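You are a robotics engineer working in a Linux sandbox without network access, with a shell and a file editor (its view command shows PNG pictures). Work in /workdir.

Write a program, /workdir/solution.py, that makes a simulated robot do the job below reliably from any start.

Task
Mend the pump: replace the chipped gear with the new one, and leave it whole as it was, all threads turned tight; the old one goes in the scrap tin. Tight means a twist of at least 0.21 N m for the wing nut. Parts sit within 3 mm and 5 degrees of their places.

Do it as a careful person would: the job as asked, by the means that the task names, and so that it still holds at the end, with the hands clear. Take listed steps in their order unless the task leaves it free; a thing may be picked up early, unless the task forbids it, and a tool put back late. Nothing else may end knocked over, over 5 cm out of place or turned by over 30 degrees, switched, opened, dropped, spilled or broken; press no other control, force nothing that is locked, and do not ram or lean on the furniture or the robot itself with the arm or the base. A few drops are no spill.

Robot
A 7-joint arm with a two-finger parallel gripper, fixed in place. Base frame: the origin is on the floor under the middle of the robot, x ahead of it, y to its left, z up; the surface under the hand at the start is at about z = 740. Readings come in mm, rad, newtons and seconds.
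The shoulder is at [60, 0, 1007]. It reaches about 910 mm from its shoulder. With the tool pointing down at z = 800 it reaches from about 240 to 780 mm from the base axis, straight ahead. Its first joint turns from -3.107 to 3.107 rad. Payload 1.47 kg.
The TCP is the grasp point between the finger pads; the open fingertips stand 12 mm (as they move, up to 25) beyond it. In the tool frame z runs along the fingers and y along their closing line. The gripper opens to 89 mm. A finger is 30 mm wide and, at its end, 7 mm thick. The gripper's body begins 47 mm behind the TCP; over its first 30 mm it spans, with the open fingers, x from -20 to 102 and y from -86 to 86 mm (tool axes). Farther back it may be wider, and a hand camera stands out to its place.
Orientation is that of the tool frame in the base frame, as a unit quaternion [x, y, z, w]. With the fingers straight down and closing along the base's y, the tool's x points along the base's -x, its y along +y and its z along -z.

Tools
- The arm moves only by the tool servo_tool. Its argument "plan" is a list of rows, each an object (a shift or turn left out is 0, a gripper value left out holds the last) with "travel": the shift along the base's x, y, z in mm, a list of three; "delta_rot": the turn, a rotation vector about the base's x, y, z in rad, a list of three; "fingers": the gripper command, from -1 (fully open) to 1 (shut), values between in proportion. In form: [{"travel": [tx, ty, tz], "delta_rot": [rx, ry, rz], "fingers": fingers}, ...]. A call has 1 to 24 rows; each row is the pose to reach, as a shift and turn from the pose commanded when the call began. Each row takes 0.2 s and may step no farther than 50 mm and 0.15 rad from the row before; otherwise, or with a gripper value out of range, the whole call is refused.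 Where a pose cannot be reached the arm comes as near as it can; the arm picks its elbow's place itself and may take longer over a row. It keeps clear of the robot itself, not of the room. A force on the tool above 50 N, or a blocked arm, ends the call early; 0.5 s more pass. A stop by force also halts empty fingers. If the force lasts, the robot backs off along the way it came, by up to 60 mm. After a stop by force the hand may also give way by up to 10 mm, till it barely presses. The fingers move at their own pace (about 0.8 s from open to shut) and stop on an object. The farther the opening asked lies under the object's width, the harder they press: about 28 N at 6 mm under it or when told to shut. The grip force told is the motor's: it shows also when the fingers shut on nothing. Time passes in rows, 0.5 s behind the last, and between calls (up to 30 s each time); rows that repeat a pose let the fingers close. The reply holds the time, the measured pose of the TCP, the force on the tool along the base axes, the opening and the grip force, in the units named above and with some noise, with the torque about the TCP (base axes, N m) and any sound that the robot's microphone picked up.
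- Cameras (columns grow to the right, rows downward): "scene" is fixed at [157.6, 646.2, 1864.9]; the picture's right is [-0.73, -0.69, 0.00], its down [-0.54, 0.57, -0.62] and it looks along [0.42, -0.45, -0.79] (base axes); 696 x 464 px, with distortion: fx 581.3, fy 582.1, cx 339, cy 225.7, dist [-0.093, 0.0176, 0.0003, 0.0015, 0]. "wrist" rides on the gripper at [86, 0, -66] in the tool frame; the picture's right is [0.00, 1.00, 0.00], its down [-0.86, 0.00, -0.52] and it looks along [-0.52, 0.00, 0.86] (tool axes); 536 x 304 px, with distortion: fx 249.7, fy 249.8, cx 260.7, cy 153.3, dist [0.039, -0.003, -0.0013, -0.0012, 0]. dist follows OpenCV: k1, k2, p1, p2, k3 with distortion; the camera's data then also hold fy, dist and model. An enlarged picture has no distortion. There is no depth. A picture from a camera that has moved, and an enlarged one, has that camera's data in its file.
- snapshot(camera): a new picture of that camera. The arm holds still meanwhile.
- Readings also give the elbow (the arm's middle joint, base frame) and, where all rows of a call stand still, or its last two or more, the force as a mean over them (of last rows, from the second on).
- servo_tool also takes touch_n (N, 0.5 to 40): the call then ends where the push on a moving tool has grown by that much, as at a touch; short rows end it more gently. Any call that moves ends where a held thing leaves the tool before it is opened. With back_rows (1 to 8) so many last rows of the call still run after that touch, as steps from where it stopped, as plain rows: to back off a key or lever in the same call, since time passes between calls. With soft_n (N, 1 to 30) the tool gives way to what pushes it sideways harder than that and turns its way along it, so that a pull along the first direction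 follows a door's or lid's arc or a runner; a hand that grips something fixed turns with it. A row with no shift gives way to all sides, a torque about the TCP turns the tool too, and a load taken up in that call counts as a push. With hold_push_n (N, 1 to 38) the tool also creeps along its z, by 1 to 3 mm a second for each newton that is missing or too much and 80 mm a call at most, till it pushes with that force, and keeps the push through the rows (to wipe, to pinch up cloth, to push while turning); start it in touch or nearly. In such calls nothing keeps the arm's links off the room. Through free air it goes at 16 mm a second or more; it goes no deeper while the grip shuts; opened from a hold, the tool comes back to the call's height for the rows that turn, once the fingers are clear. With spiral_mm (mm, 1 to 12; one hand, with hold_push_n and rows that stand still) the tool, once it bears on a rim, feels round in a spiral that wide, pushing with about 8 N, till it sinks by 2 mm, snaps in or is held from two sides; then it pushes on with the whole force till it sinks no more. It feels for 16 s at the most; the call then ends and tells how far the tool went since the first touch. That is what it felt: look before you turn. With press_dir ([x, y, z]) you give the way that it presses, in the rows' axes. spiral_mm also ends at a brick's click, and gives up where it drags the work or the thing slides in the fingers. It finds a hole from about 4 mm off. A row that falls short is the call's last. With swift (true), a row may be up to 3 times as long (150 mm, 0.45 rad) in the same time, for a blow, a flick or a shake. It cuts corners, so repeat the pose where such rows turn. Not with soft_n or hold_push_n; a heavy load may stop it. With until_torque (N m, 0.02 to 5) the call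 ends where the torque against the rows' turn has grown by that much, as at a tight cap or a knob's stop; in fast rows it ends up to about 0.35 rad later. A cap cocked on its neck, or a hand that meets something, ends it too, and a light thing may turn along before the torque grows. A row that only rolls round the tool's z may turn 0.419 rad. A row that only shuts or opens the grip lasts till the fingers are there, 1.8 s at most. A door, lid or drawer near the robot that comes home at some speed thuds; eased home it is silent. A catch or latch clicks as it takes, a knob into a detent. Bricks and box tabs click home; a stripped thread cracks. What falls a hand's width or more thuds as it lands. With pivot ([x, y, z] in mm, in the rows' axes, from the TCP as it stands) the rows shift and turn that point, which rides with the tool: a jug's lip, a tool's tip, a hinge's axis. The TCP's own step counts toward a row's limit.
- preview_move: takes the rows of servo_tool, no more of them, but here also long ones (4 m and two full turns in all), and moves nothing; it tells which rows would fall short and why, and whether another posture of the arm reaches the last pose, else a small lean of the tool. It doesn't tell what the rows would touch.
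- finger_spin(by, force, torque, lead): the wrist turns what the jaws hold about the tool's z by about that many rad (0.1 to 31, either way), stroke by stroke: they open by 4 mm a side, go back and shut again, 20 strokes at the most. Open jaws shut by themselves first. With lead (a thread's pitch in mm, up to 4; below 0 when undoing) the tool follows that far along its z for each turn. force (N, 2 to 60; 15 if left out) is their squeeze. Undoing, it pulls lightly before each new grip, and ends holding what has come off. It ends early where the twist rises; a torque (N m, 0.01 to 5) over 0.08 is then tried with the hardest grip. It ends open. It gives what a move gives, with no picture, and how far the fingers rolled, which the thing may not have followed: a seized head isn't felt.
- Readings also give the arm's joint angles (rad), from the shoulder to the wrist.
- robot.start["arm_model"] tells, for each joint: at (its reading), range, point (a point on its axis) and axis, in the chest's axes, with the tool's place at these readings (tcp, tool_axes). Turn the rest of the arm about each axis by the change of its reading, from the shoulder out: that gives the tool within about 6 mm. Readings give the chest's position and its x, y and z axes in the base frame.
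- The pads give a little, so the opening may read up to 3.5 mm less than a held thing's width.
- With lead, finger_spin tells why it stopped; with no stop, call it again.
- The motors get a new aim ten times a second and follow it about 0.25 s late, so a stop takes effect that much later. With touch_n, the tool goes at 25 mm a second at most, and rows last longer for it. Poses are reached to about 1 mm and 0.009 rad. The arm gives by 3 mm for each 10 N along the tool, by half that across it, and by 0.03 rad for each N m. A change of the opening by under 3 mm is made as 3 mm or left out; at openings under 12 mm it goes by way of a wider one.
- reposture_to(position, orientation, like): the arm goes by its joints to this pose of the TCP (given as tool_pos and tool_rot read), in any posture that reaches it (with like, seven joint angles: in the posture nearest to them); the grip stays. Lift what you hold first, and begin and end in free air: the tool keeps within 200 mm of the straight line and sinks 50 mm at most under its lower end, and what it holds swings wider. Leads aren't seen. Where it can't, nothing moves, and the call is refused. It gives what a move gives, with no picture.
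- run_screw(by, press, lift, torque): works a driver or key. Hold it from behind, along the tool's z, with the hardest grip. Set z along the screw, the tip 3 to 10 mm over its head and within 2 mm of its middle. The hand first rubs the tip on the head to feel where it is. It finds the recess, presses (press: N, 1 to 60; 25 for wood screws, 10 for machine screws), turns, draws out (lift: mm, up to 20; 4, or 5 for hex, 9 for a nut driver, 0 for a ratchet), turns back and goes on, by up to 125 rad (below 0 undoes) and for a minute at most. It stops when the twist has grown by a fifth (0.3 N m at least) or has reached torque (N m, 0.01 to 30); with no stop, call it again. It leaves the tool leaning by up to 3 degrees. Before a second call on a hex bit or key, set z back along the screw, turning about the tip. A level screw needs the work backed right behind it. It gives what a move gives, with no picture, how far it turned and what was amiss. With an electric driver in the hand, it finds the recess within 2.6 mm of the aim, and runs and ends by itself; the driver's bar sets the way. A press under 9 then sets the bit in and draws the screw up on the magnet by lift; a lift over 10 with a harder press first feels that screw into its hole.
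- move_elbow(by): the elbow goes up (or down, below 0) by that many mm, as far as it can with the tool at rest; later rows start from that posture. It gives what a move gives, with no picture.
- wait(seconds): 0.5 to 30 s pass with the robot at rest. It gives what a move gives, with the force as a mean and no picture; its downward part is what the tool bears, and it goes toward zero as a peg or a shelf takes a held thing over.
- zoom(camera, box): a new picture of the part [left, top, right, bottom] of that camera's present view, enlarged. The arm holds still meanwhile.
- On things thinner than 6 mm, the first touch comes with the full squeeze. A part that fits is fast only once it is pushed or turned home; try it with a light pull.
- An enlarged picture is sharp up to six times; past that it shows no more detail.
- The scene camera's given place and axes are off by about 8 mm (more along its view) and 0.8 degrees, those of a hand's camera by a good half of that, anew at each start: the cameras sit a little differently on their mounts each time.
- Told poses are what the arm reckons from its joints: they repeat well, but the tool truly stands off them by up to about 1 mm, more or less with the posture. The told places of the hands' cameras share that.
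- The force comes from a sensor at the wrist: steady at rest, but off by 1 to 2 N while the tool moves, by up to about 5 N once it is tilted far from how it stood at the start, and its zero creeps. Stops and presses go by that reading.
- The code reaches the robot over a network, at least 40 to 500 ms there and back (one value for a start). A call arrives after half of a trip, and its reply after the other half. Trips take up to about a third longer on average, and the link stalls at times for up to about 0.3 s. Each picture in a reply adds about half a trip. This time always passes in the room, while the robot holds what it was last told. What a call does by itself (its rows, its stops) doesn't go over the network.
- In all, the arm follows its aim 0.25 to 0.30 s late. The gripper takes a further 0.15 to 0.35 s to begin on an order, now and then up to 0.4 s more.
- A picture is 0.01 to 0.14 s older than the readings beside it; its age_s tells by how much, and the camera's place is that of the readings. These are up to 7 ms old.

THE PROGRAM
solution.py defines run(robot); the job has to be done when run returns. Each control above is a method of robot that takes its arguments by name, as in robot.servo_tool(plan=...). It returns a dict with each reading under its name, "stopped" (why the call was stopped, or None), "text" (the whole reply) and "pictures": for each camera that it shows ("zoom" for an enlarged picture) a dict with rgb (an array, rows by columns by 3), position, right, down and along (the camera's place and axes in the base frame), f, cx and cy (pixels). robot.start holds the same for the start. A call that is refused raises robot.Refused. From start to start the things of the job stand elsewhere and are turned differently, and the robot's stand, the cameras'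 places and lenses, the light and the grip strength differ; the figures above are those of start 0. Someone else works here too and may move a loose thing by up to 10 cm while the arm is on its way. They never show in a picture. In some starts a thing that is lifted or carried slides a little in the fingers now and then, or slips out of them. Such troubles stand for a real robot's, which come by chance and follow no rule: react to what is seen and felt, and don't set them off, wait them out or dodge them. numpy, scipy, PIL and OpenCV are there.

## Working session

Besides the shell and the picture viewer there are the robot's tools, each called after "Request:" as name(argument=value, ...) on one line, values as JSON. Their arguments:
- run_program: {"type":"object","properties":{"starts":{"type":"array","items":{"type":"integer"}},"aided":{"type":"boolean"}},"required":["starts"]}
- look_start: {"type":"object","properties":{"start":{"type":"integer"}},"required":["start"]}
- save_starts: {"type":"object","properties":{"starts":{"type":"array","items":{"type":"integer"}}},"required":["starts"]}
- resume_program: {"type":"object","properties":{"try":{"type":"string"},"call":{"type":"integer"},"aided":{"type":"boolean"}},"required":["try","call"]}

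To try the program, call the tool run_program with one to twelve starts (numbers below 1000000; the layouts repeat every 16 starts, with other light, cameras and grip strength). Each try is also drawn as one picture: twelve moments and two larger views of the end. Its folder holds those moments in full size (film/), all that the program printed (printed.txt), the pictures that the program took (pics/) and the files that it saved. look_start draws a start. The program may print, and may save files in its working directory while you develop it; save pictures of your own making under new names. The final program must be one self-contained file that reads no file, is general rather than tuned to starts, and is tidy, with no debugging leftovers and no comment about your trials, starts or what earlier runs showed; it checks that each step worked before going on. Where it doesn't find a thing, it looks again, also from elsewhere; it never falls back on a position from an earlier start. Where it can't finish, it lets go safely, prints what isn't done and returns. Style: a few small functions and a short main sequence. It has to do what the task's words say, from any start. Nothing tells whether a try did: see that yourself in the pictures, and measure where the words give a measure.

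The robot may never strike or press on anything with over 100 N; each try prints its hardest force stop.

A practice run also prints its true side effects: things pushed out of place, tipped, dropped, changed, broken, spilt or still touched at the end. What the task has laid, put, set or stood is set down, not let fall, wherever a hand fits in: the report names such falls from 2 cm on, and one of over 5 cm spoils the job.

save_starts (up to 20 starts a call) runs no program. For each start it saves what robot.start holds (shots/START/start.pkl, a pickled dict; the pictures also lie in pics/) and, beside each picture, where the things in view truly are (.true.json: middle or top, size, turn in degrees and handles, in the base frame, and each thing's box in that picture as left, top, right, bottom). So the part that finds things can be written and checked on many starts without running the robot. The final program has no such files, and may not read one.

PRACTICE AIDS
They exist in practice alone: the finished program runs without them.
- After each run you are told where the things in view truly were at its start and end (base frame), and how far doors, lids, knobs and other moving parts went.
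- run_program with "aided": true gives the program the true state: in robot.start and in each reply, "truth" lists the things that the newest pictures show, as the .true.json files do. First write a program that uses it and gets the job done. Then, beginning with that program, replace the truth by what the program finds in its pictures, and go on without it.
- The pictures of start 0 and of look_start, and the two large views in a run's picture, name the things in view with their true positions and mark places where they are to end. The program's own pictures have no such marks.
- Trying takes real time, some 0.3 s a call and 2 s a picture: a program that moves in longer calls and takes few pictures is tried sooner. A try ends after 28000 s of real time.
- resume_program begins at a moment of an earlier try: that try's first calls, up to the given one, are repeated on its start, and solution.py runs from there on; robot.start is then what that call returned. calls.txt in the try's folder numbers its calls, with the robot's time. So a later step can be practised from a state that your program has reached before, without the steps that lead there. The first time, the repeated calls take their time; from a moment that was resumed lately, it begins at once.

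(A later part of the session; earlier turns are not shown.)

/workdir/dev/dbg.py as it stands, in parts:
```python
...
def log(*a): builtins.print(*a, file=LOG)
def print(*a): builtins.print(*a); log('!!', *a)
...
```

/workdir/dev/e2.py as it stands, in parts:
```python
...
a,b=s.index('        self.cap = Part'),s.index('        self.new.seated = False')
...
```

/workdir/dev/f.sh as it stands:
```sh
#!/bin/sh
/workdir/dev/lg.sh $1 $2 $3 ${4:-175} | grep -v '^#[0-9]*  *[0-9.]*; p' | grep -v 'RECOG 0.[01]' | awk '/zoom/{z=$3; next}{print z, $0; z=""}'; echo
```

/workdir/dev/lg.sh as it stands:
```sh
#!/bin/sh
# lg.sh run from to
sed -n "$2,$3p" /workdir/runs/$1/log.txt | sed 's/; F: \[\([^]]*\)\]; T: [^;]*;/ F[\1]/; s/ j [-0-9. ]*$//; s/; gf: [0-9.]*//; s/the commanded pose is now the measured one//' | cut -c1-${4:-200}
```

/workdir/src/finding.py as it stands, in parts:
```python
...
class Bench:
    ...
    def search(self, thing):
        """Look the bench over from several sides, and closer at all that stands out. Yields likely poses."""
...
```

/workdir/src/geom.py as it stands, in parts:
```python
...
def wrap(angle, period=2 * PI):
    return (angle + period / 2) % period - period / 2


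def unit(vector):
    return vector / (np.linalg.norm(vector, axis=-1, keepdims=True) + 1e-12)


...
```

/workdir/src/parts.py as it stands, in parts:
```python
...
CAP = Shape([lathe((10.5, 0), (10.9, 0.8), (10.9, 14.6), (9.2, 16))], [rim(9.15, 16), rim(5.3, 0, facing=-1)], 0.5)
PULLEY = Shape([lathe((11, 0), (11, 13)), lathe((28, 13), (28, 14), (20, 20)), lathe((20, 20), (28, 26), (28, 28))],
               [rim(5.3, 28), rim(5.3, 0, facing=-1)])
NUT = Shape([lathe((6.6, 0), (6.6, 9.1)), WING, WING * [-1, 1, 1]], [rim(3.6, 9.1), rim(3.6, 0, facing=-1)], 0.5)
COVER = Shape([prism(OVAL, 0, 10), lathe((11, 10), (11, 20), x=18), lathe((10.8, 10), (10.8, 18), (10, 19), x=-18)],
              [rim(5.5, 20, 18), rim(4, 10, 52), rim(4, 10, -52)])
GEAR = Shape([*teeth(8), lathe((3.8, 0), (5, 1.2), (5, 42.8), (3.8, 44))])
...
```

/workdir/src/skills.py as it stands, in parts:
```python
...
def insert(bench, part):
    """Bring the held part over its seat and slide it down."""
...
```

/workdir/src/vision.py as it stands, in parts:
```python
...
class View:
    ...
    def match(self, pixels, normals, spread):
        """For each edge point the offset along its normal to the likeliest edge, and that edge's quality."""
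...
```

```bash
cd /workdir; grep -n '=====\|^!!' runs/020_start72/log.txt; dev/lg.sh 020_start72 465 600 220
```

```text
2:===== calibrate
26:===== survey
58:===== take_off shaft cap
83:===== take_off pulley
104:!! Setback: the pulley slipped out of the fingers.
138:===== take_off wing nut
198:===== take_off wing nut
260:===== take_off cover
285:===== scrap chipped gear
323:===== put_on new gear
364:===== put_on cover
397:===== put_on wing nut
473:===== put_on wing nut
510:!! Setback: the wing nut doesn't go in.
561:!! Setback: the arm stopped: stopped in row 13: the held thing left the tool; the commanded pose is now the measured one.
660:===== put_on pulley
721:===== put_on shaft cap
759:===== free_hand
762:!! The pump is mended.
#361   772.0; p: [634.8, 280.5, 907.4] F[-0.3, -0.4, -0.7] gap: 88.8 yaw 1 lean 0
#362 zoom d074
    REFINE1f 0.47 pump at [634.5 280.3 783.9] yaw 89.8 tilt 0.0 | err [-0.5  0.3 -0.1] yaw -90.0 tilt 0
    PUMP pump at [634.5 280.3 783.9] yaw 89.8 tilt 0.0 | err [-0.5  0.3 -0.1] yaw -90.0 tilt 0 [-0.3  3.5 -2. ] gear 18.1
#363   777.5; p: [634.6, 245.4, 945.3] F[0.0, 0.0, -0.7] gap: 88.8 yaw 177 lean 0
#364   780.6; p: [634.6, 228.5, 963.5] F[-0.1, -0.1, -0.5] gap: 88.8 yaw -270 lean 0
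#365 zoom d075
    REFINE1f 0.63 wing nut at [634.1 228.1 812.9] yaw -127.6 tilt 0.0 | err [ 0.1  0.1 -0.1] yaw 52.0 tilt 0
===== put_on wing nut
#366   783.1; p: [430.4, 130.3, 1050.0] F[0.0, -0.3, -0.5] gap: 88.8 yaw -270 lean 0
#367 reposture_to  785.3; p: [430.3, 130.1, 1049.9] F[0.2, -0.3, -0.6] gap: 88.8 yaw -270 lean 0
#368   790.6; p: [567.9, 232.0, 953.7] F[-0.1, -0.1, -0.5] gap: 88.8 yaw -448 lean 0
#369   793.7; p: [634.9, 280.1, 906.5] F[-0.2, -0.3, -0.5] gap: 88.8 yaw -0 lean 0
#370 zoom d076
    REFINE1f 0.50 pump at [634.9 280.1 783.9] yaw 89.8 tilt 0.0 | err [-0.1  0.1 -0.1] yaw -90.0 tilt 0
    PUMP pump at [634.9 280.1 783.9] yaw 89.8 tilt 0.0 | err [-0.1  0.1 -0.1] yaw -90.0 tilt 0 [-0.3  3.5 -2. ] gear 18.1
#371   797.2; p: [549.9, 125.7, 912.3] F[0.1, -0.6, -1.0] gap: 88.8 yaw -90 lean 0
#372 zoom d077
    REFINE1f 0.67 wing nut at [550.3 125.5 762.5] yaw 90.1 tilt 0.0 | err [1.3 0.5 1.5] yaw -90.0 tilt 0
#373   800.3; p: [550.6, 125.5, 859.2] F[0.1, -0.5, -0.6] gap: 19.2 yaw -90 lean 0
#374   801.1; p: [551.0, 125.9, 824.4] F[-0.3, -0.6, -1.0] gap: 19.2 yaw -90 lean 0
#375 zoom d078
    REFINE2f 0.59 wing nut at [550.5 125.8 762.5] yaw 90.1 tilt 0.0 | err [1.5 0.8 1.5] yaw -90.0 tilt 0
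#376   802.3; p: [550.3, 126.0, 813.6] F[0.0, -0.3, -0.8] gap: 19.2 yaw -90 lean 0
#377  {'touch_n': 5} 804.3; p: [550.5, 125.8, 789.7] F[-0.2, -0.4, -0.6] gap: 19.2 yaw -90 lean 0
#378   805.6; p: [550.4, 125.8, 789.7] F[0.0, -0.2, -0.7] gap: 3.2 yaw -90 lean 0
#379  {'touch_n': 12} 806.6; p: [550.3, 125.7, 797.9] F[-0.1, -0.3, -0.6] gap: 3.2 yaw -90 lean 0
#380   807.5; p: [550.0, 126.4, 822.7] F[-0.5, -0.1, -0.6] gap: 3.2 yaw -90 lean 0
#381 zoom d079
    INHAND [ 0.1  0.6 36.8] pitch 0.0 wing nut at [550.7 126.5 794.9] yaw 90.3 tilt 0.3 | err [0.7 1.5 0.9] yaw -90.0 tilt 1
#382   810.2; p: [633.9, 331.8, 903.4] F[-0.1, -0.4, -1.4] gap: 3.2 yaw -91 lean 0
#383 zoom d080
    INHAND [ 0.8  0.5 35.5] pitch 0.0 wing nut at [634.4 332.6 876.9] yaw 89.3 tilt 0.0 | err [0.4 1.6 1.9] yaw -91.0 tilt 1
#384   811.3; p: [634.6, 331.4, 897.7] F[-0.1, -0.6, -0.6] gap: 3.2 yaw -90 lean 0
#385  {'touch_n': 4} 814.9; p: [635.1, 332.2, 847.9] F[0.0, 0.2, 0.2] gap: 3.2; stopped in row 15: touch; online yaw -90 lean 0
#386  {'touch_n': 4} 816.0; p: [635.1, 332.2, 847.9] F[0.0, 0.0, 0.3] gap: 3.2; stopped in row 3: touch; online yaw -90 lean 0
#387  {'hold_push_n': 8, 'spiral_mm': 3} 822.6; p: [634.7, 332.1, 847.8] F[0.6, 0.6, 0.1] gap: 3.2; the tool went since the first touch: [-0.3, -0.1, -0.1]; stopped in row 2: it sank and bears again, or is held from two 
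#388  {'touch_n': 4} 823.8; p: [634.7, 332.1, 847.8] F[0.3, 0.2, 0.2] gap: 3.2; stopped in row 3: touch; online yaw -90 lean 1
#389  {'hold_push_n': 4} 827.6; p: [635.0, 332.3, 847.7] F[-1.4, -0.6, 4.0] gap: 3.2 yaw -90 lean 1
#390  {'touch_n': 4} 828.8; p: [635.0, 332.2, 847.7] F[-0.4, -0.1, 0.1] gap: 3.2; stopped in row 3: touch; online yaw -90 lean 1
#391  {'hold_push_n': 8, 'spiral_mm': 3} 834.6; p: [634.0, 331.8, 847.9] F[0.9, 0.8, 0.4] gap: 3.2; the tool went since the first touch: [-1.2, -0.9, 0.2]; stopped in row 2: it sank and bears again, or is held from two s
#392  {'touch_n': 4} 835.8; p: [634.0, 331.8, 847.8] F[-0.1, 0.1, 0.4] gap: 3.2; stopped in row 3: touch; online yaw -90 lean 3
#393  {'hold_push_n': 4} 839.7; p: [634.4, 332.3, 847.6] F[-0.2, 0.3, 2.8] gap: 3.2 yaw -90 lean 3
#394  {'touch_n': 4} 840.8; p: [634.5, 332.2, 847.6] F[0.0, -0.4, 0.0] gap: 3.2; stopped in row 3: touch; online yaw -90 lean 3
#395   842.3; p: [633.6, 331.4, 868.0] F[-0.2, -0.5, -0.4] gap: 3.2 yaw -90 lean 2
!! Setback: the wing nut doesn't go in.
    SPOT [480. 435. 748.] 0.0s
#396   845.2; p: [479.9, 434.6, 828.8] F[0.3, 0.1, -0.1] gap: 3.2 yaw -150 lean 0
#397   846.1; p: [478.9, 434.3, 801.6] F[-0.4, -0.1, -0.3] gap: 3.2 yaw -150 lean 0
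#398  {'touch_n': 3} 848.8; p: [479.1, 434.4, 777.8] F[0.1, -0.6, 0.2] gap: 3.2; stopped in row 10: touch; online yaw -150 lean 0
#399   850.6; p: [478.3, 433.7, 813.3] F[-0.2, -0.7, -0.9] gap: 18.8 yaw -150 lean 0
#400   855.8; p: [634.2, 279.3, 906.8] F[0.6, -0.4, -0.6] gap: 88.4 yaw -52 lean 1
#401 zoom d081
    REFINE1f 0.49 pump at [634.7 280.4 783.9] yaw 89.8 tilt 0.0 | err [-0.3  0.4 -0.1] yaw -90.0 tilt 0
    PUMP pump at [634.7 280.4 783.9] yaw 89.8 tilt 0.0 | err [-0.3  0.4 -0.1] yaw -90.0 tilt 0 [-0.3  3.5 -2. ] gear 18.1
#402   859.3; p: [479.5, 433.5, 901.7] F[-0.3, -0.5, -0.4] gap: 88.4 yaw -142 lean 0
#403 zoom d082
    REFINE1f 0.67 wing nut at [478.8 433.8 751.3] yaw 30.3 tilt 0.0 | err [0.8 0.8 2.3] yaw -150.0 tilt 0
#404   862.2; p: [478.5, 432.6, 847.3] F[-0.3, -0.1, -0.6] gap: 18.8 yaw -150 lean 0
#405   863.2; p: [478.3, 432.4, 812.6] F[0.1, -0.7, -0.4] gap: 18.8 yaw -150 lean 0
#406 zoom d083
    REFINE2f 0.58 wing nut at [479.2 434.4 751.3] yaw 29.9 tilt 0.0 | err [1.2 1.4 2.3] yaw -150.0 tilt 0
#407   864.5; p: [478.9, 433.7, 803.0] F[0.2, -0.2, -0.1] gap: 18.8 yaw -150 lean 1
#408  {'touch_n': 5} 866.3; p: [478.5, 434.0, 778.7] F[0.2, -0.2, -0.3] gap: 18.8 yaw -150 lean 1
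#409   867.6; p: [478.5, 433.9, 778.8] F[0.2, -0.2, -0.4] gap: 3.2 yaw -150 lean 1
#410  {'touch_n': 12} 868.6; p: [478.6, 433.9, 786.8] F[-0.1, -0.6, -0.6] gap: 3.2 yaw -150 lean 1
#411   869.7; p: [478.2, 433.7, 811.4] F[-0.1, -0.4, -0.8] gap: 3.2 yaw -150 lean 1
#412 zoom d084
    INHAND [ 0.7  0.6 37.5] pitch 0.0 wing nut at [478.8 433.4 782.9] yaw 30.1 tilt 0.7 | err [1.8 0.4 0.9] yaw -150.0 tilt 0
#413   872.5; p: [633.4, 331.5, 904.0] F[0.3, -0.2, -0.6] gap: 3.2 yaw -163 lean 0
#414 zoom d085
    INHAND [ 0.7  0.4 37.5] pitch 0.0 wing nut at [634.  331.3 875.5] yaw 17.5 tilt 0.5 | err [1.  0.3 1.5] yaw -163.0 tilt 0
#415   873.6; p: [633.4, 331.9, 899.3] F[0.3, -0.3, -0.5] gap: 3.2 yaw -162 lean 0
#416  {'touch_n': 4} 877.2; p: [634.7, 332.5, 848.6] F[5.6, 2.5, -6.7] gap: 3.2; stopped in row 15: touch; online yaw -163 lean 0
#417  {'until_torque': 0.15} 878.6; p: [633.4, 331.6, 853.7] F[0.7, -0.1, -0.1] gap: 3.2 yaw -233 lean 1
#418   879.7; p: [633.5, 331.8, 856.5] F[0.0, -0.2, -0.9] gap: 3.2 yaw -233 lean 1
#419   880.5; p: [633.7, 331.6, 853.4] F[0.6, -0.4, -0.1] gap: 3.2 yaw -233 lean 1
#420   885.1; p: [634.8, 331.9, 851.7] F[0.8, 0.1, -0.4] gap: 3.2 yaw -54 lean 0
#421  {'until_torque': 0.15} 887.4; p: [634.2, 332.5, 851.0] F[-1.5, 1.5, -0.5] gap: 3.2 yaw 127 lean 1
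#422   888.5; p: [634.2, 332.5, 851.0] F[0.1, 3.1, -4.4] gap: 3.2 yaw -234 lean 1
#423   889.3; p: [634.2, 332.5, 851.0] F[-2.0, 1.6, -0.6] gap: 3.2 yaw -234 lean 1
#424   893.6; p: [635.0, 331.3, 851.9] F[2.1, 0.8, -0.5] gap: 2.4 yaw -413 lean 1
#425  {'until_torque': 0.15} 895.9; p: [633.6, 333.0, 851.1] F[-2.4, 1.5, -0.8] gap: 2.0 yaw -233 lean 1
#426   900.2; p: [635.0, 331.9, 851.1] F[-0.2, -0.6, -0.7] gap: 2.4 yaw -413 lean 1
#427  {'until_torque': 0.15} 902.6; p: [634.3, 332.6, 850.7] F[-1.3, 1.3, -0.6] gap: 2.4 yaw -233 lean 1
#428   907.1; p: [634.8, 331.6, 850.3] F[0.3, 0.1, -0.7] gap: 2.8 yaw -54 lean 1
#429  {'until_torque': 0.15} 909.4; p: [634.1, 332.7, 850.1] F[-1.3, 2.0, -0.9] gap: 2.8 yaw -233 lean 1
#430   913.7; p: [634.5, 332.2, 850.3] F[-0.4, -0.1, -0.7] gap: 2.8 yaw -413 lean 1
#431  {'until_torque': 0.15} 916.0; p: [634.2, 332.4, 849.8] F[-1.1, 1.7, -1.1] gap: 2.8 yaw 126 lean 1
#432   920.5; p: [634.6, 332.1, 849.7] F[0.3, -0.3, -0.7] gap: 2.4 yaw -413 lean 0
#433  {'until_torque': 0.15} 922.7; p: [634.3, 332.3, 849.1] F[-1.3, 1.2, -0.9] gap: 2.4 yaw 126 lean 1
#434   927.3; p: [635.0, 331.3, 849.2] F[-0.2, -0.4, -0.6] gap: 2.4 yaw -413 lean 1
#435  {'until_torque': 0.15} 929.6; p: [633.9, 332.7, 848.6] F[-1.9, 2.3, -0.7] gap: 2.4 yaw 126 lean 1
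#436   934.3; p: [634.7, 331.9, 848.6] F[0.6, 0.4, -1.0] gap: 3.2 yaw -413 lean 1
#437  {'until_torque': 0.15} 936.5; p: [634.4, 332.4, 847.9] F[-1.7, 2.3, -0.8] gap: 3.2 yaw -233 lean 1
#438   941.4; p: [634.8, 331.7, 849.2] F[-0.5, -0.5, 1.0] gap: 0.0; stopped in row 13: the held thing left the tool;  yaw -413 lean 0
!! Setback: the arm stopped: stopped in row 13: the held thing left the tool; .
#439   944.1; p: [634.5, 331.9, 888.4] F[-0.1, -0.2, -1.2] gap: 16.0 yaw -53 lean 1
#440   949.4; p: [634.7, 296.2, 902.0] F[-0.3, -0.1, -1.0] gap: 16.0 yaw -229 lean 0
#441   954.1; p: [634.5, 280.8, 906.6] F[-0.4, -0.3, -1.1] gap: 88.8 yaw -309 lean 0
#442 zoom d086
    REFINE1f 0.52 pump at [634.2 280.1 783.9] yaw 90.2 tilt 0.0 | err [ 0.2  0.1 -0.1] yaw -90.0 tilt 0
    PUMP pump at [634.2 280.1 783.9] yaw 90.2 tilt 0.0 | err [ 0.2  0.1 -0.1] yaw -90.0 tilt 0 [-0.3  3.5 -2. ] gear 18.1
#443   959.6; p: [635.2, 315.8, 947.0] F[-0.4, -0.4, -1.0] gap: 88.8 yaw -486 lean 0
#444   962.7; p: [635.3, 332.3, 965.7] F[-0.3, -0.3, -1.4] gap: 88.8 yaw -38 lean 0
#445 zoom d087
    REFINE1f 0.60 wing nut at [634.2 332.2 816.1] yaw -46.2 tilt 0.0 | err [0.2 0.2 1.1] yaw 134.0 tilt 0
#446   965.8; p: [633.8, 332.3, 912.5] F[-0.4, -0.3, -1.2] gap: 19.2 yaw -47 lean 0
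#447   967.5; p: [634.6, 332.8, 878.7] F[-0.2, 0.1, -1.1] gap: 19.2 yaw -47 lean 0
#448 zoom d088
    REFINE2f 0.55 wing nut at [634.5 332.5 816.1] yaw -46.6 tilt 0.0 | err [0.5 0.5 1.1] yaw 134.0 tilt 0
#449   969.5; p: [634.0, 332.4, 867.4] F[0.0, -0.1, -1.3] gap: 19.2 yaw -47 lean 0
#450  {'touch_n': 5} 971.4; p: [634.1, 332.6, 843.3] F[-0.5, 0.0, -1.4] gap: 19.2 yaw -47 lean 0
#451   972.7; p: [634.0, 332.4, 843.3] F[-1.2, -0.4, -1.3] gap: 3.2 yaw -47 lean 0
#452   977.1; p: [634.1, 332.3, 843.1] F[0.4, 0.8, -1.2] gap: 3.2 yaw 133 lean 0
#453   979.4; p: [634.7, 331.9, 843.5] F[1.8, -1.7, -1.5] gap: 3.2 yaw -50 lean 0
#454   983.6; p: [634.4, 332.1, 843.7] F[-0.2, -0.3, -0.9] gap: 3.2 yaw 130 lean 0
#455   985.9; p: [634.3, 332.1, 844.5] F[-0.4, -0.4, -1.0] gap: 3.2 yaw -50 lean 0
#456   987.0; p: [634.3, 332.1, 844.5] F[0.9, 0.6, -5.3] gap: 3.2 yaw -50 lean 0
#457   987.8; p: [634.3, 332.1, 844.5] F[-1.1, -0.6, -1.1] gap: 3.2 yaw -50 lean 0
#458   992.4; p: [634.1, 332.6, 844.3] F[-1.0, -0.2, -1.3] gap: 3.2 yaw 130 lean 0
#459   994.7; p: [634.6, 331.9, 844.8] F[1.7, -1.2, -1.3] gap: 3.2 yaw -410 lean 0
#460   995.7; p: [634.6, 331.9, 844.9] F[3.6, 0.2, -5.5] gap: 3.2 yaw -50 lean 0
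#461   996.6; p: [634.6, 331.9, 844.9] F[1.6, -1.4, -1.0] gap: 3.2 yaw -50 lean 0
#462   1001.1; p: [633.9, 332.6, 844.7] F[-1.2, -0.5, -0.3] gap: 3.2 yaw 130 lean 0
#463   1003.3; p: [634.5, 331.8, 845.3] F[1.5, -1.3, -1.4] gap: 3.2 yaw -50 lean 0
#464   1004.4; p: [634.5, 331.8, 845.3] F[3.5, -0.6, -5.4] gap: 3.2 yaw -50 lean 0
#465   1005.2; p: [634.5, 331.8, 845.3] F[1.4, -1.9, -1.4] gap: 3.2 yaw -50 lean 0
#466   1009.7; p: [634.1, 332.5, 845.6] F[-0.4, 0.1, -0.9] gap: 3.2 yaw -230 lean 0
#467   1011.9; p: [634.5, 332.0, 846.2] F[0.8, -1.7, 0.7] gap: 3.2 yaw -50 lean 0
#468   1013.0; p: [634.5, 331.9, 846.2] F[3.7, -0.4, -3.6] gap: 3.2 yaw -50 lean 0
#469   1013.9; p: [634.5, 332.0, 846.2] F[2.1, -1.4, -0.7] gap: 3.2 yaw -50 lean 0
#470   1018.3; p: [634.2, 332.5, 846.2] F[-0.4, -0.3, -1.3] gap: 3.2 yaw 130 lean 0
#471   1020.7; p: [634.4, 332.2, 846.6] F[-0.7, 0.0, 0.9] gap: 3.2 yaw -410 lean 0
#472   1021.7; p: [634.4, 332.2, 846.6] F[1.0, 1.1, -5.0] gap: 3.2 yaw -50 lean 0
#473   1022.6; p: [634.4, 332.2, 846.6] F[-1.4, -0.7, -0.8] gap: 3.2 yaw -50 lean 0
```

```bash
cd /workdir; ls runs/020_start72 | grep -v '^d[0-9]'; grep -n '^#41[5-7] ' runs/020_start72/log.txt; sed -n 414,419p runs/020_start72/calls.txt | cut -c1-600; cat dev/stats.py; grep -h -o 'stopped in row [0-9]*: [^;]*;[^y]*' runs/0{17,18,19,20}_start*/log.txt | sed 's/row [0-9]*/row N/' | sort | uniq -c | sort -rn | head -20
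```

```text
calls.txt
film
film.png
log.txt
pics
printed.txt
solution.py
537:#415   873.6; p: [633.4, 331.9, 899.3]; F: [0.3, -0.3, -0.5]; T: [0.04, 0.07, -0.01]; gap: 3.2; gf: 25.6 yaw -162 lean 0 j 0.5 0.8 0.1 1.1 -0.1 1.2 0.3
538:#416  {'touch_n': 4} 877.2; p: [634.7, 332.5, 848.6]; F: [5.6, 2.5, -6.7]; T: [0.05, -0.06, 0.0]; gap: 3.2; gf: 25.4; stopped in row 15: touch; online yaw -163 lean 0 j 0.5 0.8 0.1 1.2 -0.1 1.1 0.3
539:#417  {'until_torque': 0.15} 878.6; p: [633.4, 331.6, 853.7]; F: [0.7, -0.1, -0.1]; T: [0.06, 0.04, -0.01]; gap: 3.2; gf: 25.3 yaw -233 lean 1 j 0.6 0.8 -0.1 1.2 0.1 1.1 1.4
414 872.6 s zoom
415 873.6 s servo_tool
416 877.2 s servo_tool
417 878.6 s servo_tool
418 879.7 s servo_tool
419 880.5 s servo_tool
import re,glob,sys,numpy as np,collections
S=collections.defaultdict(list)
for pat in sys.argv[1:]:
  for f in glob.glob(f'/workdir/runs/{pat}_start*/log.txt'):
    for l in open(f):
        m=re.match(r'\s+(REFINE\w+|RECOG) (-?[\d.]+) (pump|shaft cap|pulley|wing nut|cover|chipped gear|new gear|scrap tin)(.*)',l)
        if not m: continue
        e=re.search(r'err \[([^\]]*)\] yaw \S+ tilt (\d+)',l); 
        good=False;t=0
        if e:
            v=np.array(e[1].split(),float); t=int(e[2]); tm=float(re.search(r'tilt ([\d.]+) \|',l)[1]); good=np.hypot(*v[:2])<5 and abs(tm-t)<12
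        S[(m[3],m[1] if good else 'neg' if m[1]=='RECOG' else 'negref','T' if good and t>45 else '')].append((float(m[2]),*(v if good else (0,0,0))))
for k in sorted(S):
    a=np.array(S[k]); s=np.sort(a[:,0])
    print('%-13s %-9s %s n=%3d'%(*k,len(a)), ('top '+str(s[::-1][:6])) if 'neg' in k[1] else 'low %s med %.2f | xy max %.1f z %.1f..%.1f'%(s[:4],np.median(s),np.hypot(a[:,1],a[:,2]).max(),a[:,3].min(),a[:,3].max()))
    304 stopped in row N: touch; online 
     18 stopped in row N: the torque grew by the amount asked; the commanded pose is now the measured one 
     13 stopped in row N: the held thing left the tool; the commanded pose is now the measured one 
      6 stopped in row N: it sank and bears again, or is held from two sides; the commanded pose is now the measured one 
      1 stopped in row N: the held thing left the tool; the commanded pose is now the measured one.
```

```bash
cd /workdir; cat > dev/t17.py <<'E'
import re,glob,numpy as np
for f in sorted(glob.glob('/workdir/runs/0[12]*_start*/log.txt')):
    L=open(f).read().split('\n'); step=''; out=[]
    for i,l in enumerate(L):
        if l.startswith('====='): step=l; n=0
        m=re.match(r'\s+INHAND \[([^\]]*)\].*wing nut at \[([^\]]*)\].*err \[([^\]]*)\]',l)
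        if not m: continue
        ih,at,e=(np.array(m[k].split(),float) for k in (1,2,3)); n+=1
        if 'take_off wing' in step and n==1: out.append('off z%.1f e%.1f'%(ih[2],e[2]))
        if 'put_on wing' in step and at[2]>860 and 'touch_n' in L[i+2]:
            p=np.array(re.search(r'p: \[([^\]]*)\]',L[i+2])[1].split(','),float)
            p2=np.array(re.search(r'p: \[([^\]]*)\]',L[i+3])[1].split(','),float)
            out.append('ON e%.1f true %.1f (next %+.1f)'%(e[2],p[2]-ih[2]-e[2]-804,p2[2]-p[2]))
    if out: print(f[14:25],' | '.join(out))
E
python dev/t17.py
```

```text
015_start1/ off z34.9 e0.4
016_start0/ off z37.3 e-0.8 | off z34.8 e0.5
016_start1/ off z35.9 e0.0 | off z34.8 e-0.2
016_start2/ off z36.3 e1.1 | off z35.6 e0.2
017_start1/ off z36.7 e-0.3 | off z36.0 e-0.3 | ON e0.9 true 5.9 (next +0.4) | ON e0.9 true 9.1 (next -2.6)
017_start11 off z36.0 e-0.7 | off z37.0 e-1.3
017_start13 off z36.7 e-0.1 | off z34.7 e1.0 | ON e0.3 true 11.0 (next +0.0) | ON e0.2 true 6.2 (next -0.6)
017_start6/ off z35.8 e0.5 | off z36.1 e-0.0
020_start72 off z34.3 e0.6 | off z33.8 e0.5 | ON e1.6 true 10.4 (next +0.5) | ON e1.9 true 6.5 (next +0.0) | ON e1.5 true 5.6 (next +5.1) | ON e0.2 true 6.4 (next -0.5)
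020_start73 off z34.9 e0.5 | off z36.2 e-0.1
020_start74 off z35.3 e0.6 | off z36.6 e-0.5 | ON e1.3 true 5.9 (next +1.4) | ON e0.2 true 6.6 (next -0.4)
020_start75 off z34.2 e0.2 | off z35.8 e-0.7 | ON e0.4 true 10.5 (next +0.2) | ON e0.7 true 6.2 (next -0.3)
020_start76 off z35.9 e-0.5 | off z33.9 e-0.5 | ON e0.3 true 6.2 (next +0.2) | ON e-0.2 true 6.0 (next -0.4)
020_start77 off z36.7 e-0.4 | off z35.7 e0.1 | ON e-0.7 true 8.3 (next -1.9) | ON e0.3 true 5.0 (next -0.4)
020_start78 off z35.5 e-0.0 | off z36.7 e-1.1 | ON e0.1 true 5.6 (next +0.4) | ON e0.3 true 6.0 (next -0.6)
020_start79 off z35.8 e-0.3 | off z36.3 e-0.2 | ON e-0.5 true 10.4 (next -4.5) | ON e-0.2 true 6.7 (next -0.5)
```

```bash
cd /workdir; cat > dev/t18.py <<'E'
import re,glob,numpy as np
seat={'shaft cap':843,'pulley':814,'cover':794,'new gear':766}
for f in sorted(glob.glob('/workdir/runs/0[12]*_start*/log.txt')):
    L=open(f).read().split('\n'); step=''; out=[]
    for i,l in enumerate(L):
        if l.startswith('====='): step=l; n=0
        m=re.match(r'\s+INHAND \[([^\]]*)\] pitch \S+ (.*) at \[([^\]]*)\].*err \[([^\]]*)\]',l)
        if not m or m[2] not in seat: continue
        ih,at,e=(np.array(m[k].split(),float) for k in (1,3,4)); n+=1
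        if 'put_on' in step and at[2]>860 and 'touch_n' in L[i+2]:
            ps=[]
            for k in range(2,9):
                if not L[i+k].startswith('#') or 'zoom' in L[i+k]: break
                p=np.array(re.search(r'p: \[([^\]]*)\]',L[i+k])[1].split(','),float)
                if 'touch_n' in L[i+k] or 'push' in L[i+k]: ps.append('%.1f'%(p[2]-ih[2]-e[2]-seat[m[2]]))
            out.append('%s e%s: %s'%(m[2][:5],e,' '.join(ps)))
    if out: print(f[14:25],' | '.join(out))
E
python dev/t18.py
```

```text
017_start1/ new g e[-0.9 -0.2  0.2]: 18.4 18.2 -0.2 -0.2 | cover e[-0.7 -0.8 -0.8]: 0.2 | pulle e[-0.6 -0.4  0.2]: -0.0 | shaft e[-0.6 -0.8 -0.1]: 0.5 -0.8 -0.8 -0.8 -0.9
017_start11 new g e[-0.4  0.4 -0.4]: -0.2 -0.3
017_start13 new g e[ 0.7 -0.   0.5]: 0.4 0.3 | cover e[ 1.1 -0.7 -1.3]: 0.7 | pulle e[ 0.6 -0.6  0.3]: 0.1 | shaft e[ 1.3 -0.2 -0.3]: 7.3 1.5 0.7 0.6 0.6
020_start72 new g e[-0.1  0.4  0.6]: 5.6 -0.1 | cover e[-0.   0.1 -0.8]: 0.8 | pulle e[ 0.6 -0.4  0. ]: 0.3 | shaft e[ 1.   0.  -0.4]: 1.7 1.2 1.2 1.2 1.2
020_start73 new g e[ 0.3  0.3 -0.1]: 0.0 -0.3 | cover e[ 0.6 -1.1 -0.6]: -0.5
020_start74 new g e[ 0.3 -0.   0.2]: -0.2 -0.2 | cover e[ 0.7 -1.   0.3]: -0.3 | pulle e[ 0.8 -0.3 -0.3]: 0.6 | shaft e[ 0.1 -1.6 -0.5]: 7.7 7.6 0.1 -3.3 -3.2
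020_start75 new g e[-0.5  0.6  0.6]: 0.3 0.1 | cover e[-0.1 -1.  -0.1]: -0.3 | pulle e[-0.4 -0.2  0. ]: -0.3 | shaft e[-0.7 -1.  -0.3]: 0.5 -0.6 -0.5 -0.6 -0.6
020_start76 new g e[ 0.9 -1.5 -0. ]: 0.1 -0.2 | cover e[ 1.3 -2.7 -0.5]: 0.0 | pulle e[ 1.1 -1.8 -0. ]: -0.4 | shaft e[ 1.3 -1.8 -1.2]: 1.8 0.7 0.7 0.4 -0.8
020_start77 new g e[-0.5  0.1  0.1]: -0.1 -0.1 | cover e[-0.  -0.6 -0.3]: -0.0 | pulle e[-0.4 -0.5  0.3]: -0.4 | shaft e[-0.5 -0.5 -0.5]: 1.1 -0.2 -0.3 -0.3 -1.0
020_start78 new g e[-0.7 -0.4 -0.2]: 0.9 | cover e[ 0.4 -1.1 -0.5]: 20.5 7.7 -2.0 -2.2 | pulle e[ 0.4  0.1 -0.7]: 0.1 | shaft e[ 0.4 -0.3 -1.1]: 1.6 0.4 0.3 0.3 0.3
020_start79 new g e[ 0.1 -0.9  0.5]: -0.5 -0.6 | cover e[ 0.6 -1.1 -0.4]: -0.2 | pulle e[ 0.7 -1.2 -0.5]: 1.2 | shaft e[ 0.9 -1.2 -0.7]: 6.5 0.7 -0.4 -0.3 -0.4
```

```bash
cd /workdir; grep -n '=====\|^!!' runs/020_start73/log.txt; dev/f.sh 020_start73 255 520 190 | head -150
```

```text
2:===== calibrate
37:===== survey
81:===== take_off shaft cap
106:===== take_off pulley
130:===== take_off wing nut
189:===== take_off wing nut
249:===== take_off cover
274:===== scrap chipped gear
312:===== put_on new gear
353:===== put_on cover
386:===== put_on wing nut
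407:!! Setback: the wing nut slipped out of the fingers.
626:!! Setback: the wing nut isn't to be seen.
837:!! Setback: the wing nut isn't to be seen.
889:!! Setback: the wing nut has moved.
905:!! Setback: the wing nut has moved.
1006:!! Setback: the wing nut has moved.
1030:!! Setback: the wing nut slipped out of the fingers.
1109:!! Setback: the wing nut slipped out of the fingers.
1110:===== free_hand
1113:!! Not done: fit the wing nut, fit the wing nut, fit the pulley, fit the shaft cap.
d049     REFINE1f 0.54 cover at [585.8 129.7 803.6] yaw 90.1 tilt 0.0 | err [ 0.8 -0.3 -0.4] yaw -90.0 tilt 0
d050     REFINE2f 0.54 cover at [585.6 129.5 803.6] yaw 90.0 tilt 0.0 | err [ 0.6 -0.5 -0.4] yaw -90.0 tilt 0
 #203  {'touch_n': 5} 438.6; p: [585.8, 128.5, 817.0] F[0.0, -0.3, 0.3] gap: 74.1 yaw -90 lean 0
 #205  {'touch_n': 12} 444.2; p: [585.3, 128.9, 883.0] F[-0.1, -0.2, -1.6] gap: 58.0 yaw -90 lean 0
d051     INHAND [-0.   0.9 23.8] pitch 0.0 cover at [585.7 129.2 894.3] yaw 89.9 tilt 0.1 | err [ 0.7 -1.8 -0.7] yaw -90.0 tilt 0
     SPOT [380. 334. 748.] 0.0s
 #210  {'touch_n': 3} 452.5; p: [379.0, 333.6, 763.1] F[-0.4, -0.7, 1.0] gap: 58.0; stopped in row 11: touch; online yaw -90 lean 0
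 ===== scrap chipped gear
 #213 reposture_to  459.3; p: [430.0, 129.1, 1049.5] F[-0.1, -0.1, 0.2] gap: 73.6 yaw -90 lean 0
d052     REFINE1 0.57 scrap tin at [ 690.5 -119.4  766.5] yaw 90.0 tilt 0.0 | err [ 0.5  0.6 -0.5] yaw -90.0 tilt 0
d053     REFINE1f 0.57 pump at [585.7 129.7 783.6] yaw 90.0 tilt 0.0 | err [ 0.7 -0.3 -0.4] yaw -90.0 tilt 0
     PUMP pump at [585.7 129.7 783.6] yaw 90.0 tilt 0.0 | err [ 0.7 -0.3 -0.4] yaw -90.0 tilt 0 [-0.9 -1.2 -1.6] gear -18.5
d054     REFINE1f 0.47 chipped gear at [585.9 112.2 787.6] yaw 72.2 tilt 0.0 | err [ 0.9 -0.8 -0.4] yaw -72.0 tilt 0
d055     REFINE2f 0.43 chipped gear at [585.7 112.6 787.6] yaw 72.2 tilt 0.0 | err [ 0.7 -0.4 -0.4] yaw -72.0 tilt 0
     RECOG 0.47 chipped gear [586. 112. 766.] [(0.47, 0), (0.22, 27), (0.18, 91), (0.15, 88)] 0.9s chipped gear at [585.8 111.1 789.6] yaw -0.1 tilt 0.0 | err [ 0.8 -1.9  1.6] yaw -72.0 tilt 
 #225  {'touch_n': 5} 483.8; p: [585.8, 112.0, 821.1] F[0.0, -0.2, 0.7] gap: 25.5 yaw -270 lean 0
 #227  {'touch_n': 12} 487.7; p: [585.7, 112.3, 857.4] F[0.3, -0.2, -0.9] gap: 9.9 yaw -270 lean 0
d056     INHAND [ 0.  -0.4 55.2] pitch 0.0 chipped gear at [585.7 112.5 849.1] yaw 71.9 tilt 0.2 | err [ 0.7 -0.5  0.1] yaw -72.0 tilt 0
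d057     REFINE1 0.53 scrap tin at [ 690.4 -119.3  766.6] yaw 90.0 tilt 0.0 | err [ 0.4  0.7 -0.4] yaw -90.0 tilt 0
 #236  {'touch_n': 3} 507.2; p: [690.9, -119.9, 811.2] F[0.4, -0.2, 0.4] gap: 9.9; stopped in row 9: touch; online yaw -270 lean 0
d058     REFINE1f 0.52 chipped gear at [ 690.4 -119.3  778. ] yaw 71.8 tilt 0.0 | err [ 0.4 -1.3 -0. ] yaw -72.0 tilt 0
 ===== put_on new gear
 #241 reposture_to  518.2; p: [430.3, 130.0, 1049.5] F[0.2, 0.0, 0.4] gap: 88.4 yaw -270 lean 0
d059     REFINE1f 0.58 pump at [585.7 130.  783.6] yaw 89.9 tilt 0.0 | err [ 0.7  0.  -0.4] yaw -90.0 tilt 0
     PUMP pump at [585.7 130.  783.6] yaw 89.9 tilt 0.0 | err [ 0.7  0.  -0.4] yaw -90.0 tilt 0 [-0.9 -1.2 -1.6] gear -18.5
d060     REFINE1 0.54 new gear at [ 511.6 -128.7  772.8] yaw 18.0 tilt 0.0 | err [ 0.6  0.3 -1.2] yaw -90.0 tilt 0
     RECOG 0.54 new gear [ 511. -129.  751.] [(0.54, 0), (0.28, 24), (0.22, 136), (0.21, 24)] 0.7s new gear at [ 511.6 -128.7  772.8] yaw 18.0 tilt 0.0 | err [ 0.6  0.3 -1.2] yaw -90.0 tilt 0
d061     REFINE2 0.54 new gear at [ 511.7 -129.   773.8] yaw 18.1 tilt 0.0 | err [ 0.7 -0.  -0.2] yaw -90.0 tilt 0
     RECOG 0.56 new gear [ 512. -129.  751.] [(0.56, 0), (0.19, 94), (0.16, 30), (0.13, 129)] 0.9s new gear at [ 511.7 -128.8  773.4] yaw 18.1 tilt 0.0 | err [ 0.7  0.2 -0.6] yaw -90.0 tilt 0
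 #252  {'touch_n': 5} 545.0; p: [512.4, -129.1, 807.3] F[0.1, -0.1, 0.4] gap: 25.5 yaw -270 lean 0
 #254  {'touch_n': 12} 547.7; p: [511.5, -129.1, 815.2] F[0.0, -0.2, -1.1] gap: 9.9 yaw -270 lean 0
d062     INHAND [-0.3 -0.7 54.8] pitch 0.0 new gear at [ 512.5 -128.4  807.2] yaw 17.8 tilt 0.0 | err [ 0.5 -0.4  0.2] yaw -90.0 tilt 1
d063     INHAND [-0.3 -0.  55.7] pitch 0.0 new gear at [585.3 112.3 887.9] yaw 34.6 tilt 0.4 | err [ 0.3  0.3 -0.1] yaw -72.0 tilt 1
 #260  {'touch_n': 4} 559.0; p: [585.9, 112.1, 821.6] F[-0.2, 0.0, -0.9] gap: 9.9 yaw -252 lean 0
 #261  {'touch_n': 4} 560.2; p: [585.7, 112.0, 821.3] F[-0.6, -0.1, 0.3] gap: 9.9; stopped in row 2: touch; online yaw -252 lean 0
d064     REFINE1f 0.58 pump at [585.6 129.8 783.6] yaw 90.0 tilt 0.0 | err [ 0.6 -0.2 -0.4] yaw -90.0 tilt 0
     PUMP pump at [585.6 129.8 783.6] yaw 90.0 tilt 0.0 | err [ 0.6 -0.2 -0.4] yaw -90.0 tilt 0 [-0.9 -1.2 -1.6] gear -18.3
d065     REFINE1f 0.83 new gear at [586.  112.1 787.6] yaw 72.4 tilt 0.0 | err [-0.  -0.9 -0.4] yaw -72.0 tilt 0
 ===== put_on cover
d066     REFINE1f 0.58 pump at [585.5 130.  783.6] yaw 89.9 tilt 0.0 | err [ 0.5  0.  -0.4] yaw -90.0 tilt 0
     PUMP pump at [585.5 130.  783.6] yaw 89.9 tilt 0.0 | err [ 0.5  0.  -0.4] yaw -90.0 tilt 0 [-0.9 -1.2 -1.6] gear -18.7
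d067     REFINE1f 0.58 cover at [379.7 334.2 749.3] yaw 90.1 tilt 0.0 | err [ 0.7 -0.8 -0.7] yaw -90.0 tilt 0
d068     REFINE2f 0.55 cover at [379.3 334.1 749.3] yaw 90.0 tilt 0.0 | err [ 0.3 -0.9 -0.7] yaw -90.0 tilt 0
 #278  {'touch_n': 5} 600.9; p: [379.3, 334.3, 763.1] F[-0.3, 0.0, 0.2] gap: 74.1 yaw -90 lean 0
 #280  {'touch_n': 12} 604.1; p: [379.0, 334.0, 771.5] F[-0.4, -0.3, -1.3] gap: 58.0 yaw -90 lean 0
d069     INHAND [ 0.1  0.4 23.9] pitch 0.0 cover at [379.5 333.6 782. ] yaw 89.9 tilt 0.1 | err [ 0.5 -1.4 -1. ] yaw -90.0 tilt 0
d070     INHAND [-0.3  0.3 24.3] pitch 0.0 cover at [585.6 129.9 876.4] yaw 89.8 tilt 0.1 | err [ 0.6 -1.1 -0.6] yaw -90.0 tilt 0
 #286  {'touch_n': 4} 614.7; p: [585.5, 130.1, 817.2] F[-0.7, -0.6, 0.6] gap: 58.0; stopped in row 19: touch; online yaw -90 lean 0
d071     REFINE1f 0.52 pump at [586.  130.  783.6] yaw 89.9 tilt 0.0 | err [ 1.   0.  -0.4] yaw -90.0 tilt 0
     PUMP pump at [586.  130.  783.6] yaw 89.9 tilt 0.0 | err [ 1.   0.  -0.4] yaw -90.0 tilt 0 [-0.9 -1.2 -1.6] gear -18.7
d072     REFINE1f 0.54 cover at [586.  130.5 803.6] yaw 90.0 tilt 0.0 | err [ 1.  -0.5 -0.4] yaw -90.0 tilt 0
 ===== put_on wing nut
d073     REFINE1f 0.53 pump at [585.9 130.  783.6] yaw 89.9 tilt 0.0 | err [ 0.9 -0.  -0.4] yaw -90.0 tilt 0
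     PUMP pump at [585.9 130.  783.6] yaw 89.9 tilt 0.0 | err [ 0.9 -0.  -0.4] yaw -90.0 tilt 0 [-0.9 -1.2 -1.6] gear -18.7
d074     REFINE1f 0.67 wing nut at [500.9 -16.8 760.8] yaw -89.8 tilt 0.0 | err [-0.1 -0.8 -0.2] yaw 90.0 tilt 0
d075     REFINE2f 0.66 wing nut at [501.  -16.2 760.8] yaw -89.6 tilt 0.0 | err [-0.  -0.2 -0.2] yaw 90.0 tilt 0
 #301  {'touch_n': 5} 644.0; p: [501.0, -15.7, 788.1] F[-0.6, -0.4, 0.4] gap: 19.2 yaw -270 lean 0
 #303  {'touch_n': 12} 646.8; p: [501.3, -15.7, 796.5] F[-0.7, -0.1, 0.1] gap: 3.1 yaw -270 lean 0
d076     INHAND [ 0.2 -0.2 36.2] pitch 0.0 wing nut at [501.  -15.9 793.9] yaw -89.4 tilt 0.2 | err [-0.   0.1 -0.1] yaw 90.0 tilt 1
 !! Setback: the wing nut slipped out of the fingers.
d077     REFINE1f 0.53 pump at [585.5 130.3 783.6] yaw 89.8 tilt 0.0 | err [ 0.5  0.3 -0.4] yaw -90.0 tilt 0
     PUMP pump at [585.5 130.3 783.6] yaw 89.8 tilt 0.0 | err [ 0.5  0.3 -0.4] yaw -90.0 tilt 0 [-0.9 -1.2 -1.6] gear -18.7
d079     RECOG 0.37 wing nut [520.  -5. 748.] [(0.37, 49), (0.37, 48), (0.27, 79), (0.25, 7)] 0.7s wing nut at [528.8  -9.5 756.3] yaw 101.6 tilt 48.8 | err [ 0.8 -0.5 -1.7] yaw 123.0 tilt 119
d080     RECOG 0.38 wing nut [528. -44. 748.] [(0.38, 48), (0.29, 51), (0.28, 80), (0.23, 8)] 0.9s wing nut at [529.   -9.6 756. ] yaw 101.9 tilt 48.6 | err [ 1.  -0.6 -2. ] yaw 123.0 tilt 119
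d088     RECOG 0.21 wing nut [586. 160. 804.] [(0.36, 179), (0.24, 174), (0.21, 48), (0.19, 49)] 0.8s 
d095     REFINE1 0.16 wing nut at [527.8  -7.5 755.4] yaw 98.5 tilt 48.8 | err [-0.2  1.5 -2.6] yaw 123.0 tilt 119
     RECOG 0.25 wing nut [529. -10. 745.] [(0.26, 86), (0.25, 0), (0.17, 46), (0.14, 87)] 0.9s 
d096     REFINE1 0.19 wing nut at [527.6  -6.8 753.6] yaw 93.9 tilt 49.2 | err [-0.4  2.2 -4.4] yaw 123.0 tilt 119
     RECOG 0.23 wing nut [529.  -9. 745.] [(0.27, 85), (0.23, 0), (0.17, 89), (0.17, 86)] 0.7s 
d098     RECOG 0.25 wing nut [526.  -5. 748.] [(0.25, 97), (0.25, 97), (0.19, 96), (0.16, 172)] 0.9s 
d099     RECOG 0.29 wing nut [528. -41. 748.] [(0.29, 96), (0.26, 96), (0.2, 52), (0.19, 96)] 0.8s wing nut at [528.9  -9.8 754.8] yaw 108.5 tilt 96.8 | err [ 0.9 -0.8 -3.2] yaw 123.0 tilt 119
d104     RECOG 0.20 wing nut [585. 100. 804.] [(0.22, 77), (0.2, 82), (0.2, 48), (0.18, 87)] 0.8s 
d107     RECOG 0.30 wing nut [586. 148. 842.] [(0.3, 89), (0.19, 51), (0.18, 177), (0.18, 43)] 0.8s wing nut at [579.5 155.2 846.4] yaw -38.3 tilt 89.3 | err [ 51.5 164.2  88.4] yaw 123.0 tilt 11
d114     REFINE1 0.07 wing nut at [578.6 153.4 845. ] yaw -37.7 tilt 89.7 | err [ 50.6 162.4  87. ] yaw 123.0 tilt 119
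     RECOG 0.24 wing nut [579. 155. 840.] [(0.26, 175), (0.24, 0), (0.23, 0), (0.2, 41)] 1.0s 
     REFINE1 0.08 wing nut at [575.5 146.2 847.1] yaw 9.3 tilt 81.8 | err [ 47.5 155.2  89.1] yaw 123.0 tilt 119
d115     REFINE1 0.23 wing nut at [527.8 -10.1 756.6] yaw 106.3 tilt 95.2 | err [-0.2 -1.1 -1.4] yaw 123.0 tilt 119
     RECOG 0.27 wing nut [529. -10. 748.] [(0.27, 0), (0.23, 86), (0.21, 86), (0.18, 88)] 0.8s wing nut at [525.3 -11.6 764.5] yaw 138.1 tilt 0.0 | err [-2.7 -2.6  6.5] yaw 123.0 tilt 119
     REFINE1 0.13 wing nut at [531.9  -7.4 756.9] yaw 129.8 tilt 82.1 | err [ 3.9  1.6 -1.1] yaw 123.0 tilt 119
d117     RECOG 0.39 wing nut [523.  -7. 748.] [(0.39, 46), (0.34, 49), (0.23, 80), (0.2, 86)] 0.5s wing nut at [528.3  -9.6 755.8] yaw 144.4 tilt 46.7 | err [ 0.3 -0.6 -2.2] yaw 123.0 tilt 119
d118     RECOG 0.42 wing nut [540. -22. 748.] [(0.42, 46), (0.23, 89), (0.21, 79), (0.13, 88)] 0.5s wing nut at [528.2  -9.9 756.4] yaw 144.6 tilt 46.8 | err [ 0.2 -0.9 -1.6] yaw 123.0 tilt 119
d119     RECOG 0.30 wing nut [585.  78. 804.] [(0.3, 50), (0.22, 91), (0.22, 49), (0.21, 172)] 0.8s wing nut at [618.1 102.  815.1] yaw -98.6 tilt 50.2 | err [ 90.1 111.   57.1] yaw 123.0 tilt 11
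d123     RECOG 0.31 wing nut [585. 100. 804.] [(0.31, 50), (0.26, 46), (0.21, 88), (0.2, 46)] 0.9s wing nut at [618.4 102.7 814.4] yaw -98.9 tilt 50.9 | err [ 90.4 111.7  56.4] yaw 123.0 tilt 119
```

```bash
cd /workdir; export PYTHONDONTWRITEBYTECODE=1; cat > dev/t19.py <<'E'
import sys; sys.path.insert(0,'/workdir/src')
from parts import *
rng=np.random.default_rng(0)
def com(shape,hole):
    lo,hi=shape.corners.min(0),shape.corners.max(0); p=rng.uniform(lo,hi,(200000,3)); ins=np.zeros(len(p),bool)
    for pl in shape.planes: ins|=(p@pl[:,:3].T+pl[:,3]<0).all(1)
    ins&=~hole(p); c=p[ins].mean(0); c[abs(c)<0.15]=0; return c
r=lambda p:np.hypot(p[:,0],p[:,1])
for name,shape,hole in [('nut',NUT,lambda p:r(p)<3.3),('cap',CAP,lambda p:(r(p)<5.3)&(p[:,2]<10)),('pulley',PULLEY,lambda p:r(p)<5.3),('gear',GEAR,lambda p:r(p)<0),('cover',COVER,lambda p:r(p)<0)]:
    c=com(shape,hole); P=shape.corners[ConvexHull(shape.corners).vertices]-c
    d=unit(rng.normal(size=(4000,3)))   # down direction in body frame
    h=lambda d:(d@P.T).max(-1)
    for s in np.geomspace(0.08,0.002,300):
        t=unit(d[:,None]+s*rng.normal(size=(len(d),6,3))); ht=h(t); k=ht.argmin(1); b=t[np.arange(len(d)),k]; ok=ht.min(1)<h(d); d[ok]=b[ok]
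    up=-d; tilt=np.degrees(np.arccos(up[:,2])); spin=np.degrees(np.arctan2(up[:,0],up[:,1]))
    import collections
    C=collections.Counter((int(round(a/3)*3), int(round(wrap(b,180)/8)*8) if name in('nut','cover') and 3<a<177 else 0, round(float(x),0)) for a,b,x in zip(tilt,spin,h(d)))
    print(name,c.round(1),[(k,round(v/40,1)) for k,v in C.most_common(14)])
E
python dev/t19.py; grep -h -o 'wing nut at.*tilt [0-9]*$' runs/0*/log.txt | grep -o '[0-9]*$' | sort -n | uniq -c
```

```text
nut [0.  0.  6.9] [((90, 16, 7.0), 22.9), ((90, -16, 7.0), 22.2), ((120, 0, 7.0), 19.9), ((0, 0, 7.0), 13.8), ((90, 8, 7.0), 8.3), ((90, -8, 7.0), 8.2), ((180, 0, 11.0), 2.1), ((54, 88, 9.0), 1.4), ((54, -88, 9.0), 1.3)]
cap [0.  0.  8.4] [((90, 0, 11.0), 56.5), ((180, 0, 8.0), 24.8), ((0, 0, 8.0), 18.8)]
pulley [ 0.   0.  18.9] [((180, 0, 9.0), 33.7), ((39, 0, 22.0), 31.1), ((90, 0, 28.0), 25.9), ((0, 0, 19.0), 9.2)]
gear [ 0.   0.  18.7] [((90, 0, 20.0), 43.3), ((135, 0, 21.0), 29.1), ((27, 0, 18.0), 26.4), ((0, 0, 19.0), 0.9), ((180, 0, 25.0), 0.3)]
cover [0. 0. 6.] [((177, 0, 14.0), 47.1), ((0, 0, 6.0), 43.5), ((90, 0, 29.0), 9.4)]
    450 0
     28 1
      4 2
     25 46
      1 117
     81 119
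      1 159
    115 180
```

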